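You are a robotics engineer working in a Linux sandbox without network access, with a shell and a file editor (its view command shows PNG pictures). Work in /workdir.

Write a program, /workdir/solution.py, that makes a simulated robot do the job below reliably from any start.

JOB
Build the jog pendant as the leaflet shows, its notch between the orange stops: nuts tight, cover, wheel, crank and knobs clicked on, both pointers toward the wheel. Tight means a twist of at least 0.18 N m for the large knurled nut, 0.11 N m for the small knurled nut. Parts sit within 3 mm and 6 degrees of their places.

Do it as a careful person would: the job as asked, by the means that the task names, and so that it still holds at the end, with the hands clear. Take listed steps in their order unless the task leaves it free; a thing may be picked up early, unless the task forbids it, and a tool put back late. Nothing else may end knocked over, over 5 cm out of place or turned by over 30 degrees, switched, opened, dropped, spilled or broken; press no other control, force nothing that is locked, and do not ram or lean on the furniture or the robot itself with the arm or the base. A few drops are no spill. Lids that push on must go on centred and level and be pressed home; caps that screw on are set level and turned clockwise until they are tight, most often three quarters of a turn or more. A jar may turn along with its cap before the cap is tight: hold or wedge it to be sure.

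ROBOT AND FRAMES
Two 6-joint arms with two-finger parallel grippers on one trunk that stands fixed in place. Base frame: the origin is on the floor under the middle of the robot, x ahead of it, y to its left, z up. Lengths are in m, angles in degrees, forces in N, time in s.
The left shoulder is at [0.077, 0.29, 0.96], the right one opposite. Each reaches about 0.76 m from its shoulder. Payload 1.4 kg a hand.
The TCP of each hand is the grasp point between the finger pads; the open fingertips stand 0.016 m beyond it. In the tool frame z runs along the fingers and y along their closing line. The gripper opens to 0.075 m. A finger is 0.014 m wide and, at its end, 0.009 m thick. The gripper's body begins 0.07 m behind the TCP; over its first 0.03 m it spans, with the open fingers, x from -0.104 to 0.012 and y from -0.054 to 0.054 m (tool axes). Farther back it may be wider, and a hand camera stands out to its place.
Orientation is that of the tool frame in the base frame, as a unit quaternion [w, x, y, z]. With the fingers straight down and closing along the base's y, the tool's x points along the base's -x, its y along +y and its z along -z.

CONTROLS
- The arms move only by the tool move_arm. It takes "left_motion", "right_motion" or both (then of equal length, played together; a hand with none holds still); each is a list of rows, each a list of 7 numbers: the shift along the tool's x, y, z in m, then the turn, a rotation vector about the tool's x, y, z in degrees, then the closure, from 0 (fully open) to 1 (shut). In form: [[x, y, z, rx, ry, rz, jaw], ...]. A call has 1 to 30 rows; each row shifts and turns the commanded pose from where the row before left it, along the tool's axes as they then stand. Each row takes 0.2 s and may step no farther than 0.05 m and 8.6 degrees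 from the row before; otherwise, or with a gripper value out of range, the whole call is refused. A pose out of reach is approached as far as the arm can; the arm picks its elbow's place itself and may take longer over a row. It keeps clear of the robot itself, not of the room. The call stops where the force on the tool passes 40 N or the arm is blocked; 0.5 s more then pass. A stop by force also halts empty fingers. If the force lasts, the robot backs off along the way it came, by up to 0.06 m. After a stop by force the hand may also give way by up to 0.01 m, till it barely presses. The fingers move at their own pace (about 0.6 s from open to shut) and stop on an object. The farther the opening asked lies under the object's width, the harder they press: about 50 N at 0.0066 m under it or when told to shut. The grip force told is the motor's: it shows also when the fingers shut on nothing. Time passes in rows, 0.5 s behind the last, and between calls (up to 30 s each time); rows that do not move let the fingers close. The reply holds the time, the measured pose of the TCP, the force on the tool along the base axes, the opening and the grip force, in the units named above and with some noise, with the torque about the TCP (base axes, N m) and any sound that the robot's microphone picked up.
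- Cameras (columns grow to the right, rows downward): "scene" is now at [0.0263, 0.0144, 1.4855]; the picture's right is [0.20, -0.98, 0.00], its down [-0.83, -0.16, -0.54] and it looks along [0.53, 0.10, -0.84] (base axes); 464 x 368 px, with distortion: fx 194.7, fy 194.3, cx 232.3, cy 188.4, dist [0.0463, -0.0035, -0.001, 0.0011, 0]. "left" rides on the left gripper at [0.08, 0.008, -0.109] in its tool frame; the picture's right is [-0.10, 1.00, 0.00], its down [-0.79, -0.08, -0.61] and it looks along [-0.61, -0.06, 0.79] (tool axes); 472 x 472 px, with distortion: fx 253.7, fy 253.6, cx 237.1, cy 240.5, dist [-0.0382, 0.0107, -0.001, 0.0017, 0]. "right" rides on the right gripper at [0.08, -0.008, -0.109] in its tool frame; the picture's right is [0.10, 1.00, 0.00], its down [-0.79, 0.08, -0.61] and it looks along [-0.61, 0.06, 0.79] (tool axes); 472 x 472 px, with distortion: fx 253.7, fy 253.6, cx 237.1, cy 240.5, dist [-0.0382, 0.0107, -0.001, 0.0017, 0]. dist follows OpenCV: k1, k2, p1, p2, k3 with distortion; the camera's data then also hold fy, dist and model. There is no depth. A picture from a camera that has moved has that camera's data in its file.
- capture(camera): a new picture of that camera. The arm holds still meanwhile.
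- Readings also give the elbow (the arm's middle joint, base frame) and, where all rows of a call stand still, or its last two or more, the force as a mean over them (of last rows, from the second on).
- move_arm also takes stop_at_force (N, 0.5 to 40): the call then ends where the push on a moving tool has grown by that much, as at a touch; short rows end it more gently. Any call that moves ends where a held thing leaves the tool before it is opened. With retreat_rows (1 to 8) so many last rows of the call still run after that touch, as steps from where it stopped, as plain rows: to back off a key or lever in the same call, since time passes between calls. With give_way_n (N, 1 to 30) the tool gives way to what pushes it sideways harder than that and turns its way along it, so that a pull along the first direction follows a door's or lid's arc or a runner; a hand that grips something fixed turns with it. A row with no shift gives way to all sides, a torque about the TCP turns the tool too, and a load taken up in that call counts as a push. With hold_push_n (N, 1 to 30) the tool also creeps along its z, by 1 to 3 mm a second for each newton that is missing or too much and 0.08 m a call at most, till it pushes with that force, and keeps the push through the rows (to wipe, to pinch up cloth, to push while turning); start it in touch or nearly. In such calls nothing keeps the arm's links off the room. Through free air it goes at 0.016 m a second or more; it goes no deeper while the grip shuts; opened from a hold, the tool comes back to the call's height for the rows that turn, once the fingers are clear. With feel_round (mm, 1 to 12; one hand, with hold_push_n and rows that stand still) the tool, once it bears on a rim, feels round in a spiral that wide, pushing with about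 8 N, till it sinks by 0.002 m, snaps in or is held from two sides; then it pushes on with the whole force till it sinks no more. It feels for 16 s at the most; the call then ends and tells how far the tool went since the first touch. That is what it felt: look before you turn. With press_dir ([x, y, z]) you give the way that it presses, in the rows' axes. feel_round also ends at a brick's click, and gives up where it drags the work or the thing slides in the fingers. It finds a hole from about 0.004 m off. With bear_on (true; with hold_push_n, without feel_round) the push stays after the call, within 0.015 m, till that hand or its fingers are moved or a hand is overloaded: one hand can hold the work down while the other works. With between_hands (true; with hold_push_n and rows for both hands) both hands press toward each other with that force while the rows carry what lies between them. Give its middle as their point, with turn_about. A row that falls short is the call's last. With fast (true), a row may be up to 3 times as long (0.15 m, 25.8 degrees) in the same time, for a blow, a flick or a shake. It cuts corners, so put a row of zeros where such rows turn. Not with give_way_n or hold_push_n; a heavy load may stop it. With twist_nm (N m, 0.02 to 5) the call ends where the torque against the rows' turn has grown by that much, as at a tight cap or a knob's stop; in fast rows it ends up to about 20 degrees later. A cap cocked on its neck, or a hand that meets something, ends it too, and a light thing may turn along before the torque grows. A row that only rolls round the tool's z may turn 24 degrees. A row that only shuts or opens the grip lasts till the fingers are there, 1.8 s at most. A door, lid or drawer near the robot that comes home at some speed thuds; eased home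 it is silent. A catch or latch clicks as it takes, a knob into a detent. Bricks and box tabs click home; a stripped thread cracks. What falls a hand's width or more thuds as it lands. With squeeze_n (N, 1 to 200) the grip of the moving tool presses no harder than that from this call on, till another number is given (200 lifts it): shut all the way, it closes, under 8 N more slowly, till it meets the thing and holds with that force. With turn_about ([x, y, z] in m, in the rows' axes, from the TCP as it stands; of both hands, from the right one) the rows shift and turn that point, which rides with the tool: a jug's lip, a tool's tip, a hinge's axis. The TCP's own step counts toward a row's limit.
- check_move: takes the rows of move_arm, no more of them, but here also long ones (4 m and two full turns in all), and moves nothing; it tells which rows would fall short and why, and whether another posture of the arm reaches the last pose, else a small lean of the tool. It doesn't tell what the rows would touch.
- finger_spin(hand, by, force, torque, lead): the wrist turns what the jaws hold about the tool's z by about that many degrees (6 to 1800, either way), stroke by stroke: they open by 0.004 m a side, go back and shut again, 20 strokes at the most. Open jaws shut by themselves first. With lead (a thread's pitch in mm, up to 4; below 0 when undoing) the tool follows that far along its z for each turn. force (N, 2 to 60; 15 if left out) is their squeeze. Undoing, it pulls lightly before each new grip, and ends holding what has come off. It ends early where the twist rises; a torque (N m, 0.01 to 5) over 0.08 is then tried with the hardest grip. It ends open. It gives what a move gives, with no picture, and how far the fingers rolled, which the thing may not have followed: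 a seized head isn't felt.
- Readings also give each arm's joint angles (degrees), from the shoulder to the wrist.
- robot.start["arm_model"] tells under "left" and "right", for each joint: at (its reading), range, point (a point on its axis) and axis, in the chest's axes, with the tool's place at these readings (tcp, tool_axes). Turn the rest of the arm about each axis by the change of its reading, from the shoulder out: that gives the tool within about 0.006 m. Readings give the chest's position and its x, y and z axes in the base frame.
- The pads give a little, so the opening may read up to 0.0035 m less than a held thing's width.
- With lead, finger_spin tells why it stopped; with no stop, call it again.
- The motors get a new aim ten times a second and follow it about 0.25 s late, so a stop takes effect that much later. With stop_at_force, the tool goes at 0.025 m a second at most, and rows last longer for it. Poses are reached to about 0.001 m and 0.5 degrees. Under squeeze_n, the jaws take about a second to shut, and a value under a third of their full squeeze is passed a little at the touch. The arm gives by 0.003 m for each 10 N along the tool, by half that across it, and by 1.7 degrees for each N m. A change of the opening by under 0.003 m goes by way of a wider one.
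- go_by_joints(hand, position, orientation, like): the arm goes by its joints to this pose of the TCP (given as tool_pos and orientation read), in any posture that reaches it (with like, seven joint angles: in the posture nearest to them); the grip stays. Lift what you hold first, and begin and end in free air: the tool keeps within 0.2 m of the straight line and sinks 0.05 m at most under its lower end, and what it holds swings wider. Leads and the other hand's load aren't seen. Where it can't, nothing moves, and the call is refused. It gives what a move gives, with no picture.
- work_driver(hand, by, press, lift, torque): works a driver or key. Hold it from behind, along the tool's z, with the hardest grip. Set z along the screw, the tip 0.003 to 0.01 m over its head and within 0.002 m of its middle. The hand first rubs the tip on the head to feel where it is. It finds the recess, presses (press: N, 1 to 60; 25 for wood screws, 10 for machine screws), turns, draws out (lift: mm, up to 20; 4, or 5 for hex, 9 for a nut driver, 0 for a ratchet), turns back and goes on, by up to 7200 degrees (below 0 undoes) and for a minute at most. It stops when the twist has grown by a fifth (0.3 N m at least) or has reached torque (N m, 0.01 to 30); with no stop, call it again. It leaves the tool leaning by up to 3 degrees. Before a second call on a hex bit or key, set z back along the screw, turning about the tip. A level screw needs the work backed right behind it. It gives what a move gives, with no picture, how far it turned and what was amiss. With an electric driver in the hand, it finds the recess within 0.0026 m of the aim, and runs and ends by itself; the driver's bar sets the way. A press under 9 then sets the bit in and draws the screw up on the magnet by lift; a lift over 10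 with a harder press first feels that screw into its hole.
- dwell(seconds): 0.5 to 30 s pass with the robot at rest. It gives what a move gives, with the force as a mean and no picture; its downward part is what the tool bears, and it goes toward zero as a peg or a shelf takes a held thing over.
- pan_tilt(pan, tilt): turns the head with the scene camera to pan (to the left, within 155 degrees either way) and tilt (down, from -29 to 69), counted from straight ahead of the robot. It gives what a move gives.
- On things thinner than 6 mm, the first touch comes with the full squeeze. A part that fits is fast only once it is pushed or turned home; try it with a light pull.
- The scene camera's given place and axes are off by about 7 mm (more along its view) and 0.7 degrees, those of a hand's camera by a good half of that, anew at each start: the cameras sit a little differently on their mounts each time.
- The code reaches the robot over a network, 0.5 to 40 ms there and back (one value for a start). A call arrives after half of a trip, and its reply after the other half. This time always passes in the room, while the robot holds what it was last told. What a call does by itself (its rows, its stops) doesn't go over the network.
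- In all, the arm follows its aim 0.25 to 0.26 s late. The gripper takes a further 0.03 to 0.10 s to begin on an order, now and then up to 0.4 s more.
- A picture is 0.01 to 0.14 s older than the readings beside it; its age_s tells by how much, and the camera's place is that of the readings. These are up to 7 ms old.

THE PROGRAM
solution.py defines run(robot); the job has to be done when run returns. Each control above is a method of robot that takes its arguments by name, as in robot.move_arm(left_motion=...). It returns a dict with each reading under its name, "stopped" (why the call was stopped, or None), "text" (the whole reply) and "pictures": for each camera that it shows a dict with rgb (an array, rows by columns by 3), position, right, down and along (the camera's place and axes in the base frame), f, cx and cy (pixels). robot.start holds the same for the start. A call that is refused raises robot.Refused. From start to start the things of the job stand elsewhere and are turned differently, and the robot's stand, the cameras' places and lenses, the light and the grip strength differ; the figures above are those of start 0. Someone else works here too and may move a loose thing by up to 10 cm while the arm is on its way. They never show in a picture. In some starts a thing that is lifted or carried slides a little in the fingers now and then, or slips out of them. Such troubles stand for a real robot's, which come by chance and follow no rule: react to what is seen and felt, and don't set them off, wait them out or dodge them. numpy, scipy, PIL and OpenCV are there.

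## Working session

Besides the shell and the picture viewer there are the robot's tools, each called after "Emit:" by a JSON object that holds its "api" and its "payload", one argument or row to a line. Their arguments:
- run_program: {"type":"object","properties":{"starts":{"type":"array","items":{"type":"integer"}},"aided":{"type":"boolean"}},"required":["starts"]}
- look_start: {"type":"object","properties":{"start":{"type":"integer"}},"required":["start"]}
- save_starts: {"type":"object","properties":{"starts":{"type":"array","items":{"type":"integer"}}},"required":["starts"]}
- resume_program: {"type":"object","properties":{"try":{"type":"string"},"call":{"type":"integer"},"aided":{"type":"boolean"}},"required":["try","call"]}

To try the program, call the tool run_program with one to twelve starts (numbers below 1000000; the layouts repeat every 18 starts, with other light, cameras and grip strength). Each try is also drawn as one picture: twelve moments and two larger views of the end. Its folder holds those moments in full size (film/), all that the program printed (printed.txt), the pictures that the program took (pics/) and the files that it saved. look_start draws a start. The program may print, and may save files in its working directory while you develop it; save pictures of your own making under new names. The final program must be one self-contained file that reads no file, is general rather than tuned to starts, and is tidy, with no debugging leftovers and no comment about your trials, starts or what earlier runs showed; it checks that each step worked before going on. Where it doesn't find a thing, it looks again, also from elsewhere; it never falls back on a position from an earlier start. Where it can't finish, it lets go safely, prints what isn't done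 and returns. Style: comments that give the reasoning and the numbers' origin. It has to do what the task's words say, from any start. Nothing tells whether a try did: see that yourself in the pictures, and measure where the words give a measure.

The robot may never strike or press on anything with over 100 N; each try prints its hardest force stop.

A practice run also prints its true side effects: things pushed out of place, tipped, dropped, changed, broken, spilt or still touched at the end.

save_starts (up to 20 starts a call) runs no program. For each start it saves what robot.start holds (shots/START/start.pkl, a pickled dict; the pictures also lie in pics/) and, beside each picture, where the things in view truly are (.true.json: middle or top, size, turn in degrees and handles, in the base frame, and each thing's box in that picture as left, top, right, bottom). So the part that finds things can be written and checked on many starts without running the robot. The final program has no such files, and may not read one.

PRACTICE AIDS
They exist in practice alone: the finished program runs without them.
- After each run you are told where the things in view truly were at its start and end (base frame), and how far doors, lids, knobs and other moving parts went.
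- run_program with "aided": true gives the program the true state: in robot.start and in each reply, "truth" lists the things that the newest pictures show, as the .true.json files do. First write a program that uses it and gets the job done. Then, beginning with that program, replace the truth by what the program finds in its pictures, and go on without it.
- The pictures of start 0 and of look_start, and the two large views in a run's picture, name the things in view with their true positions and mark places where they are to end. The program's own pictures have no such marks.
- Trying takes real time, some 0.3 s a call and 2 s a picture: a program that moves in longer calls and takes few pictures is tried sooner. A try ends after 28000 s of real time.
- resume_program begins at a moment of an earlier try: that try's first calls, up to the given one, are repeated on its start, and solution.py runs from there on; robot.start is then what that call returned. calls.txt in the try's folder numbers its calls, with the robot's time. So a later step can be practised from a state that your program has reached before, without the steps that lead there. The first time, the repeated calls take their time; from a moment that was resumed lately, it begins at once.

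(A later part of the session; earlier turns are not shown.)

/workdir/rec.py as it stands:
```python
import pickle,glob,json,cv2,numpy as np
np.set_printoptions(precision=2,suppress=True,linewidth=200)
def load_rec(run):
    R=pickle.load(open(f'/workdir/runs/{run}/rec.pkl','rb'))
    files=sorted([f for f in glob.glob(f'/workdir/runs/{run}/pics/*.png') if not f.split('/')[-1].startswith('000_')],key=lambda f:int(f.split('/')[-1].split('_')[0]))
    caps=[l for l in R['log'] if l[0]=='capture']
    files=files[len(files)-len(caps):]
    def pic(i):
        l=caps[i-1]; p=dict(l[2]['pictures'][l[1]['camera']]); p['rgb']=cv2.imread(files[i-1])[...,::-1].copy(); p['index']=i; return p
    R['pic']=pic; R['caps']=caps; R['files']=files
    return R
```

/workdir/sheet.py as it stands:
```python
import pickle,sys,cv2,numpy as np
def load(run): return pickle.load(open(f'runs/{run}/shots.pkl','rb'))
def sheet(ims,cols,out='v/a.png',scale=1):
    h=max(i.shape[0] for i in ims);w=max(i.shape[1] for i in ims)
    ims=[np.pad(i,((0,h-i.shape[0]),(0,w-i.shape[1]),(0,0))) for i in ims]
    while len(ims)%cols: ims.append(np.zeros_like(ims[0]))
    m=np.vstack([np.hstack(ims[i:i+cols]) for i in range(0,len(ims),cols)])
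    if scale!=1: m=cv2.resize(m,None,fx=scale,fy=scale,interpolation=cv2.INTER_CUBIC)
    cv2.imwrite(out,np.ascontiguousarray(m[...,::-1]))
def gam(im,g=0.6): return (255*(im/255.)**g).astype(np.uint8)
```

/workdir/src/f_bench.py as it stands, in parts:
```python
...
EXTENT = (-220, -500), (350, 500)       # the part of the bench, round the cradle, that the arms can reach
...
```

```bash
cd /workdir && echo 16; P="TROUBLE|>>|seated|found|relay" ./ev 022_start16 | head -24; echo 3;  P="TROUBLE|>>|seated" ./ev 022_start3 | head -24; echo 1;  P="TROUBLE|>>|seated|relay|errand ring" ./ev 022_start1 | head -30
```

```text
16
67 found cover 0.74 ring 0.70 l nut 0.65 g peg 0.63 shell 0.63 e nut 0.62 l nut 0.61 knob 0.61 knob 0.61 block 0.60 boar
116 seated back shell 0.62 [0.2 0.6 -0.2 0.5 -0.1 0.2] [0.2 0.6 14.2]  #52
172 seated circuit board 0.66 [0.3 0.1 0 -0.2 0.2 -0.1] [6.5 0.1 21.8]  #77
220 seated rotary switch 0.56 [-0.8 0.5 0 1.0 1.1 0.8] [-44.2 0.8 23.3]  #97
276 seated rotary switch 0.60 [-0.5 -0.3 0.2 0.3 0.6 -0.6] [-10.0 -0.1 23.6]  #121
338 seated encoder 0.58 [0.8 1.3 0 -0.1 0.4 -0.2] [47.3 1.4 23.4]  #147
344 found rest 0.51 | missing cable gland
348 found | missing cable gland
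352 found | missing cable gland
376 found gland 0.61 | missing
384 found | missing cable gland
389 found | missing cable gland
393 found | missing cable gland
418 found gland 0.63 | missing
426 found | missing cable gland
430 found | missing cable gland
434 found | missing cable gland
458 found gland 0.61 | missing
466 found | missing cable gland
470 found gland 0.44 | missing
470 TROUBLE the cable gland was not found
478 found | missing cable gland
482 found | missing cable gland
486 found | missing cable gland
3
112 seated back shell 0.68 [-0.2 0.4 0.2 0.6 -0.1 0.1] [-0.2 0.4 14.6]  #50
155 seated circuit board 0.69 [0.6 -0.4 -0.5 0 -0.1 -0.2] [6.7 -0.3 21.3]  #67
229 seated rotary switch 0.60 [-0.4 -0.2 0.4 1.0 0.9 1.7] [-43.6 -0.4 23.8]  #98
244 the left forearm leant on something, up to 14 N
245 the left forearm leant on something, up to 10 N
247 the left forearm leant on something, up to 4 N
392 TROUBLE the far switch does not go into its place
452 seated rotary switch 0.63 [-0.6 0.7 -0.6 2.0 1.5 -0.8] [-10.4 0.3 22.8]  #189
507 seated encoder 0.65 [0.3 -0.4 -0.3 0.4 -0.4 1.7] [46.3 -1.4 23.1]  #211
588 seated cable gland 0.57 [1.2 -0.2 -1.0 0.6 -4.2 0.5] [-84.8 0 19.2]  #243
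635 heard: snap
647 seated front cover 0.63 [0.3 0.1 1.4 -0.9 -0.2 -0.2] [0 0.2 34.1]  #268
660 TROUBLE the scale ring is no longer where it was
676 TROUBLE the scale ring is no longer where it was
692 TROUBLE the scale ring is no longer where it was
797 TROUBLE the ring does not go into its place
863 seated scale ring 0.70 [-0.2 0.6 -0.1 0.3 0.1 7.2] [45.8 -0.3 44.7]  #341
863 TROUBLE the ring does not sit in its place
923 seated scale ring 0.73 [-0.8 -0.1 -0.2 0.4 0.1 6.7] [45.6 -1.3 44.6]  #366
923 TROUBLE the ring does not sit in its place
1
132 seated back shell 0.67 [-0.3 0.6 0 0.4 0.1 0.2] [-0.3 0.6 14.4]  #57
192 seated circuit board 0.63 [0.6 -0.3 -0.3 -0.4 0 0] [6.7 0 21.5]  #83
266 seated rotary switch 0.61 [-0.6 0.6 0 1.2 1.0 0.6] [-43.8 0.3 23.4]  #116
325 seated rotary switch 0.61 [-0.4 0.4 0.2 0.9 0.5 0.7] [-9.6 0.5 23.6]  #141
379 seated encoder 0.60 [0.4 -0.3 0.3 0 -0.3 -0.6] [47.2 -0.1 23.7]  #164
387 TROUBLE the cable gland is no longer where it was
400 relay cable gland left 3.30 [80.0 235.0 0] -60.00
621 seated cable gland 0.53 [1.0 0 -1.2 0.2 -3.6 0.5] [-84.1 0 19.0]  #271
675 heard: snap
687 seated front cover 0.64 [-0.6 0.1 -0.4 -1.1 0.3 0.3] [0 -0.5 32.3]  #298
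691 errand ring right 3.36 yaw -75.57 lean 20 open 68.80
696 stopped in row 2 (right hand): the force on the tool passed its limit at 45 N 
696 TROUBLE the right arm was stopped: stopped in row 2 (right hand): the force on the tool passed its limit at 45 N 
703 errand ring right 3.05 yaw -78.17 lean 20 open 68.80
708 stopped in row 4 (right hand): the force on the tool passed its limit at 42 N 
708 TROUBLE the right arm was stopped: stopped in row 4 (right hand): the force on the tool passed its limit at 42 N 
716 errand ring right 3.07 yaw -77.09 lean 20 open 68.80
721 stopped in row 4 (right hand): the force on the tool passed its limit at 43 N 
721 TROUBLE the right arm was stopped: stopped in row 4 (right hand): the force on the tool passed its limit at 43 N 
729 errand ring right 3.08 yaw -79.59 lean 20 open 68.80
734 stopped in row 4 (right hand): the force on the tool passed its limit at 42 N 
734 TROUBLE the right arm was stopped: stopped in row 4 (right hand): the force on the tool passed its limit at 42 N 
742 errand ring right 3.86 yaw -67.79 lean 20 open 68.80
747 stopped in row 3 (right hand): the force on the tool passed its limit at 41 N 
747 TROUBLE the right arm was stopped: stopped in row 3 (right hand): the force on the tool passed its limit at 41 N 
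753 errand ring right 3.39 yaw -75.52 lean 20 open 68.80
758 stopped in row 4 (right hand): the force on the tool passed its limit at 41 N 
758 TROUBLE the right arm was stopped: stopped in row 4 (right hand): the force on the tool passed its limit at 41 N 
```

```bash
cd /workdir && python3 - <<'E'
from dev import *
ims=[]
for run in ('022_start1','022_start3','022_start16','022_start5'):
    R=load_rec(run); st=list(R['check'].values())[-1]; m=st['bench']['mat']; print(run,m.min(0),m.max(0))
    room=st['bench']['room']; im=np.dstack([np.uint8(np.clip(room*3,0,255))]*3)
    for p in m: im[int((p[0]-EXTENT[0][0])/2.5),int((p[1]-EXTENT[0][1])/2.5)]=(0,255,0)
    ims.append(np.ascontiguousarray(im[::-1,::-1]))
sheet(ims,2)
for run,ids in (('022_start3',(243,244,245,247)),('022_start5',(290,291,364,365,370))):
    R=load_rec(run)
    for i in ids:
        r=R['log'][i][2]
        if 'left_elbow' in r: print(run,i,r['left_joint angles'],r['left_tool_pos'],r['left_elbow'],r['left_contact_force'])
R=load_rec('022_start1')
for i in (696,708,721,747): r=R['log'][i][2]; print(i,r['right_joint angles'],r['right_tool_pos'],r['right_contact_force'],r['right_wrist_torque'])
E
./lg 022_start5 276 292 "hold\|offset" | cut -c1-130| tail -8; ./lg 022_start16 338 346 | cut -c1-150
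```

```text
022_start1 [-190. -410.] [260. 370.]
022_start3 [-130. -365.] [260. 370.]
022_start16 [-115. -425.] [260. 370.]
022_start5 [-130. -365.] [260. 370.]
022_start3 244 [-26.7, 64.9, 0.0, 26.8, 80.9, 94.1, -27.6] [0.4903, 0.552, 0.8834] [0.2925, 0.418, 1.0714] [-6.7, -6.2, -1.3]
022_start3 245 [-27.0, 63.6, 0.0, 36.8, 77.2, 92.0, -28.1] [0.4758, 0.5417, 0.8518] [0.2878, 0.4142, 1.0782] [10.4, 2.3, 1.7]
022_start3 247 [-27.4, 27.7, 0.0, 103.1, 25.5, 110.7, 39.1] [0.4283, 0.5279, 0.8463] [0.186, 0.3653, 1.1926] [1.6, 0.3, 0.0]
022_start5 290 [-9.0, 66.4, 0.0, 35.7, 86.1, 110.3, -75.8] [0.511, 0.4703, 0.8611] [0.3191, 0.3417, 1.0635] [2.3, 1.3, -0.2]
022_start5 291 [19.8, 55.5, 0.0, 56.7, 85.1, 85.8, 15.0] [0.4055, 0.1497, 0.8583] [0.283, 0.2185, 1.1109] [2.0, -0.7, -1.4]
022_start5 364 [-11.0, 47.0, 0.0, 91.4, 36.5, 110.8, -114.1] [0.4921, 0.4813, 0.7853] [0.2704, 0.3377, 1.1395] [-5.2, 0.2, 1.5]
022_start5 370 [-21.7, 49.9, 0.0, 57.8, 64.3, 86.5, -40.4] [0.4931, 0.4927, 0.8691] [0.2654, 0.3819, 1.1293] [-0.5, -1.4, 0.7]
696 [-2.7, 20.3, 0.0, 121.7, 33.3, 100.5, 69.7] [0.3744, -0.3049, 0.8072] [-0.9, 1.2, 2.2] [-0.03, 0.05, -0.08]
708 [-2.8, 19.9, 0.0, 122.3, 33.3, 99.7, 72.4] [0.3738, -0.3013, 0.8057] [-0.6, 1.1, 3.5] [-0.07, 0.03, -0.06]
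721 [-2.9, 19.9, 0.0, 122.2, 33.8, 100.0, 70.9] [0.3713, -0.3044, 0.8056] [0.1, 1.4, 2.7] [-0.08, 0.04, -0.05]
747 [-3.4, 17.2, 0.0, 125.2, 28.8, 97.6, 61.0] [0.3725, -0.3013, 0.8115] [-0.2, 0.5, 2.6] [-0.02, 0.08, -0.04]
279 399s hover 0.63 [123.5 353.8 -1.9] #123
279 399s descend 20 [0 -0.2 1.6 0.1 0.3 6.3]
281 401s hover 0.64 [124.0 351.7 -2.0] #124
283 402s hover 0.64 [123.1 353.3 -1.8] #125
284 402s hover 0.64 [123.1 353.3 -1.9] #126
284 402s down [1.0 -0.5 -0.2 0.5 0.7 26.8] tips 6.30 0.40
285 403s grip 33.70 35
291 413s TROUBLE the left arm cannot reach [49. -0. 67.]
338 458s seated encoder 0.58 [0.8 1.3 0 -0.1 0.4 -0.2] [47.3 1.4 23.4] [True, True] #147
342 464s inspect cable gland 0.30 [0.2 -1.4 -0.9 0.1 0.1 -0.5] tilt 0.23 [-121.0 216.8 5.7] #149
344 467s found rest 0.51 | missing cable gland
```

View /workdir/v/a.png

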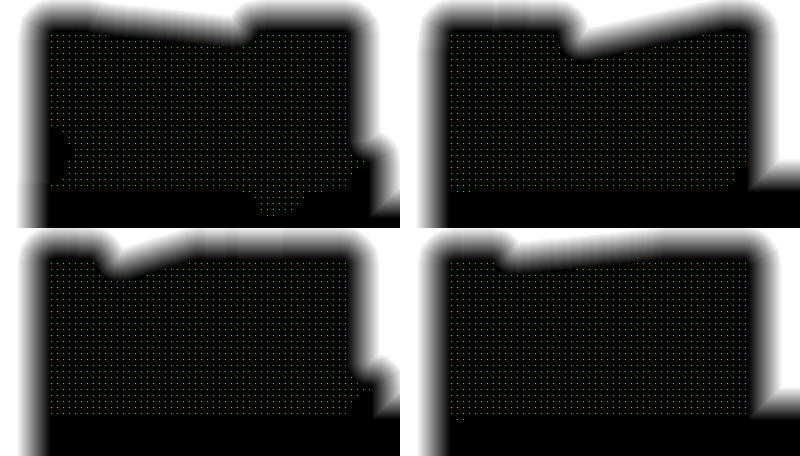

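```bash
cd /workdir; wc -l src/*; cat build.sh; cat src/a_geom.py src/b_shape.py
```

```text
    91 src/a_geom.py
   130 src/b_shape.py
   227 src/c_parts.py
   223 src/d_view.py
   267 src/df_find.py
   320 src/e_arm.py
   223 src/f_bench.py
   113 src/g_plan.py
   438 src/h_job.py
    65 src/z_dev.py
  2097 total
#!/bin/bash
cd /workdir; (cat src/[a-y]*_*.py src/z_dev.py; cat "$@") > solution.py; python3 -m py_compile solution.py
import functools
import itertools

import cv2
import numpy as np
from scipy.spatial import ConvexHull, cKDTree
from scipy.spatial.transform import Rotation

cv2.setNumThreads(1)

# ---------------------------------------------------------------------------
# Poses. Lengths are in mm and angles in degrees; a pose is a 4 x 4 matrix.
# ---------------------------------------------------------------------------

X, Y, Z = np.eye(3)


def vec(*values):
    return np.array(values, float)


def unit(v):
    return v / np.linalg.norm(v, axis=-1, keepdims=True)


def cross(a, b):
    return a[..., [1, 2, 0]] * b[..., [2, 0, 1]] - a[..., [2, 0, 1]] * b[..., [1, 2, 0]]


def rot(rotvec):
    return cv2.Rodrigues(np.radians(np.asarray(rotvec, float)))[0]


def rotvec(R):
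    if np.trace(R) < -0.9:      # near half a turn, where the short formula loses the axis
        return Rotation.from_matrix(R).as_rotvec(degrees=True)
    axis = vec(R[2, 1] - R[1, 2], R[0, 2] - R[2, 0], R[1, 0] - R[0, 1])
    sine = np.linalg.norm(axis) + 1e-15
    return axis / sine * np.degrees(np.arctan2(sine, np.trace(R) - 1))


def pose(p=(0, 0, 0), R=None, yaw=0.0):
    T = np.eye(4)
    T[:3, :3] = rot(Z * yaw) if R is None else R
    T[:3, 3] = p
    return T


def inv(T):
    return pose(-T[:3, :3].T @ T[:3, 3], T[:3, :3].T)


def apply(T, points):
    return np.asarray(points, float) @ T[:3, :3].T + T[:3, 3]


def nudged(T, d):
    """T shifted by d[:3] and turned about its own origin by d[3:]."""
    return pose(T[:3, 3] + d[:3], rot(d[3:]) @ T[:3, :3])


def gap(A, B):
    """The nudge that takes B to A."""
    return np.r_[A[:3, 3] - B[:3, 3], rotvec(A[:3, :3] @ B[:3, :3].T)]


def shifted(T, d):
    return pose(T[:3, 3] + d, T[:3, :3])


def wrap(angle, period=360.0):
    return (angle + period / 2) % period - period / 2


def yaw_of(T):
    return np.degrees(np.arctan2(T[1, 0], T[0, 0]))


def angle_between(a, b):
    return np.degrees(np.arctan2(np.linalg.norm(cross(a, b)), np.dot(a, b)))


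def tilt_of(T):
    return angle_between(T[:3, 2], Z)


def swing(a, b):
    """The shortest rotation that takes direction a to b."""
    axis = cross(a, b)
    return rot(axis / (np.linalg.norm(axis) + 1e-12) * angle_between(a, b))


# ---------------------------------------------------------------------------
# Shapes: the edges a camera can see of a thing, and the solids that hide them.
# ---------------------------------------------------------------------------

class Shape:
    STEP = 2.0   # spacing of the points along an edge, 3 to 4 px at the fingertips

    def __init__(self):
        self.points, self.tangents = np.zeros((0, 3)), np.zeros((0, 3))
        self.rounds = []                 # cones, whose outline depends on the view
        self.planes, self.firsts = np.zeros((0, 4)), []
        self.hulls, self.corners = [], np.zeros((0, 3))
        self.paints = []

    def _add(self, points, tangents):
        self.points = np.vstack([self.points, points])
        self.tangents = np.vstack([self.tangents, tangents])

    def line(self, a, b):
        a, b = vec(*a), vec(*b)
        n = max(1, int(np.linalg.norm(b - a) / self.STEP - 0.37))
        along = np.linspace(0, 1, n + 2)[1:-1, None]
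        self._add(a + along * (b - a), np.tile(unit(b - a), (n, 1)))

    def loop(self, corners):
        for a, b in zip(corners, list(corners[1:]) + [corners[0]]):
            self.line(a, b)

    def rect(self, x0, x1, y0, y1, z):
        self.loop([(x0, y0, z), (x1, y0, z), (x1, y1, z), (x0, y1, z)])

    @staticmethod
    def _around(axis, n):
        u = unit(cross(axis, Y))
        angles = np.linspace(0, 2 * np.pi, n, endpoint=False)[:, None]
        return np.cos(angles) * u + np.sin(angles) * cross(axis, u)

    def circle(self, centre, radius, axis=Z):
        out = self._around(axis, max(12, int(2 * np.pi * radius / self.STEP)))
        self._add(centre + radius * out, cross(axis, out))

    def solid(self, corners):
        """A convex body that hides what lies behind it."""
        corners = np.asarray(corners, float)
        planes = ConvexHull(corners).equations
        planes = planes[np.unique(planes.round(5), axis=0, return_index=True)[1]]
        self.firsts.append(len(self.planes))
        self.planes = np.vstack([self.planes, planes])
        self.hulls.append(corners)
        self.corners = np.vstack([self.corners, corners])
        self.low, self.high = self.corners.min(axis=0), self.corners.max(axis=0)

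    def prism(self, near, far):
        self.solid(list(near) + list(far))
        self.loop(near)
        self.loop(far)
        for a, b in zip(near, far):
            self.line(a, b)

    def box(self, x0, x1, y0, y1, z0, z1, edges=True):
        low, high = ([(x0, y0, z), (x1, y0, z), (x1, y1, z), (x0, y1, z)] for z in (z0, z1))
        if edges:
            self.prism(low, high)
        else:
            self.solid(low + high)

    def cone(self, start, length, r0, r1=None, axis=Z, rims=(True, True)):
        start, r1 = vec(*start), r0 if r1 is None else r1
        ends = ((start, r0), (start + length * axis, r1))
        self.solid(np.vstack([c + r * self._around(axis, 16) for c, r in ends]))
        self.rounds.append((start, length, r0, r1, axis))
        for (centre, radius), wanted in zip(ends, rims):
            if wanted:
                self.circle(centre, radius, axis)

    def tube(self, start, length, inner, outer):
        start = vec(*start)
        self.rounds.append((start, length, outer, outer, Z))
        for z, radius in itertools.product((0, length), (inner, outer)):
            self.circle(start + Z * z, radius)
        for angle in range(0, 360, 60):     # a little is left out, so that no edge hides itself
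            self.solid([start + rot(Z * (angle + a)) @ (r, 0, z) for z in (0, length)
                        for a, r in [(-1, 1.17 * inner), (61, 1.17 * inner)] + [(a, outer) for a in (-1, 20, 40, 61)]])

    def paint(self, colour, xs, ys, zs):
        """A group of spots on the surface (all combinations) that should show this colour."""
        self.paints.append((colour, np.array(list(itertools.product(xs, ys, zs)), float)))

    def paint_round(self, colour, *circles, centre=(0, 0), count=12):
        """A group of spots on level circles, each given as (radius, height)."""
        self.paints.append((colour, np.vstack([vec(*centre, z) + r * self._around(Z, count) for r, z in circles])))

    def edges_from(self, eye):
        """Edge points and their directions, with the cones' outlines as seen from eye."""
        points, tangents = [self.points], [self.tangents]
        for start, length, r0, r1, axis in self.rounds:
            height = (eye - start) @ axis
            out = eye - start - height * axis
            cos = (r0 + (r1 - r0) * height / length) / (np.linalg.norm(out) + 1e-9)
            if abs(cos) < 0.95:
                n = max(2, int(length / self.STEP * 1.4))
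                along = np.linspace(0, 1, n + 2)[1:-1, None]
                out = unit(out)
                beside = np.sqrt(1 - cos ** 2) * cross(axis, out)
                for e in (cos * out + beside, cos * out - beside):
                    a, b = start + r0 * e, start + length * axis + r1 * e
                    points.append(a + along * (b - a))
                    tangents.append(np.tile(unit(b - a), (n, 1)))
        return np.vstack(points), np.vstack(tangents)

    def hides(self, points, eye, grow=-0.08):
        """Which points are hidden from eye (all in this shape's frame) by its solids."""
        if not self.firsts or not len(points):
            return np.zeros(len(points), bool)
        if (np.minimum(points.min(axis=0), eye) > self.high + 1).any() or \
                (np.maximum(points.max(axis=0), eye) < self.low - 1).any():
            return np.zeros(len(points), bool)
        at_point = points @ self.planes[:, :3].T + self.planes[:, 3] - grow
        slope = self.planes[:, :3] @ eye + self.planes[:, 3] - grow - at_point
        crossing = -at_point / np.where(np.abs(slope) < 1e-9, 1e-9, slope)
        enter = np.maximum.reduceat(np.where(slope <= -1e-9, crossing, 0), self.firsts, axis=1)
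        leave = np.minimum.reduceat(np.where(slope > -1e-9, crossing, 1), self.firsts, axis=1)
        return (np.maximum(enter, 0) < np.minimum(leave, 1)).any(axis=1)


    def distance(self, points):
        """Roughly how far the points (in this shape's frame) lie outside its solids; negative inside."""
        heights = points @ self.planes[:, :3].T + self.planes[:, 3]
        return np.maximum.reduceat(heights, self.firsts, axis=1).min(axis=1)
```

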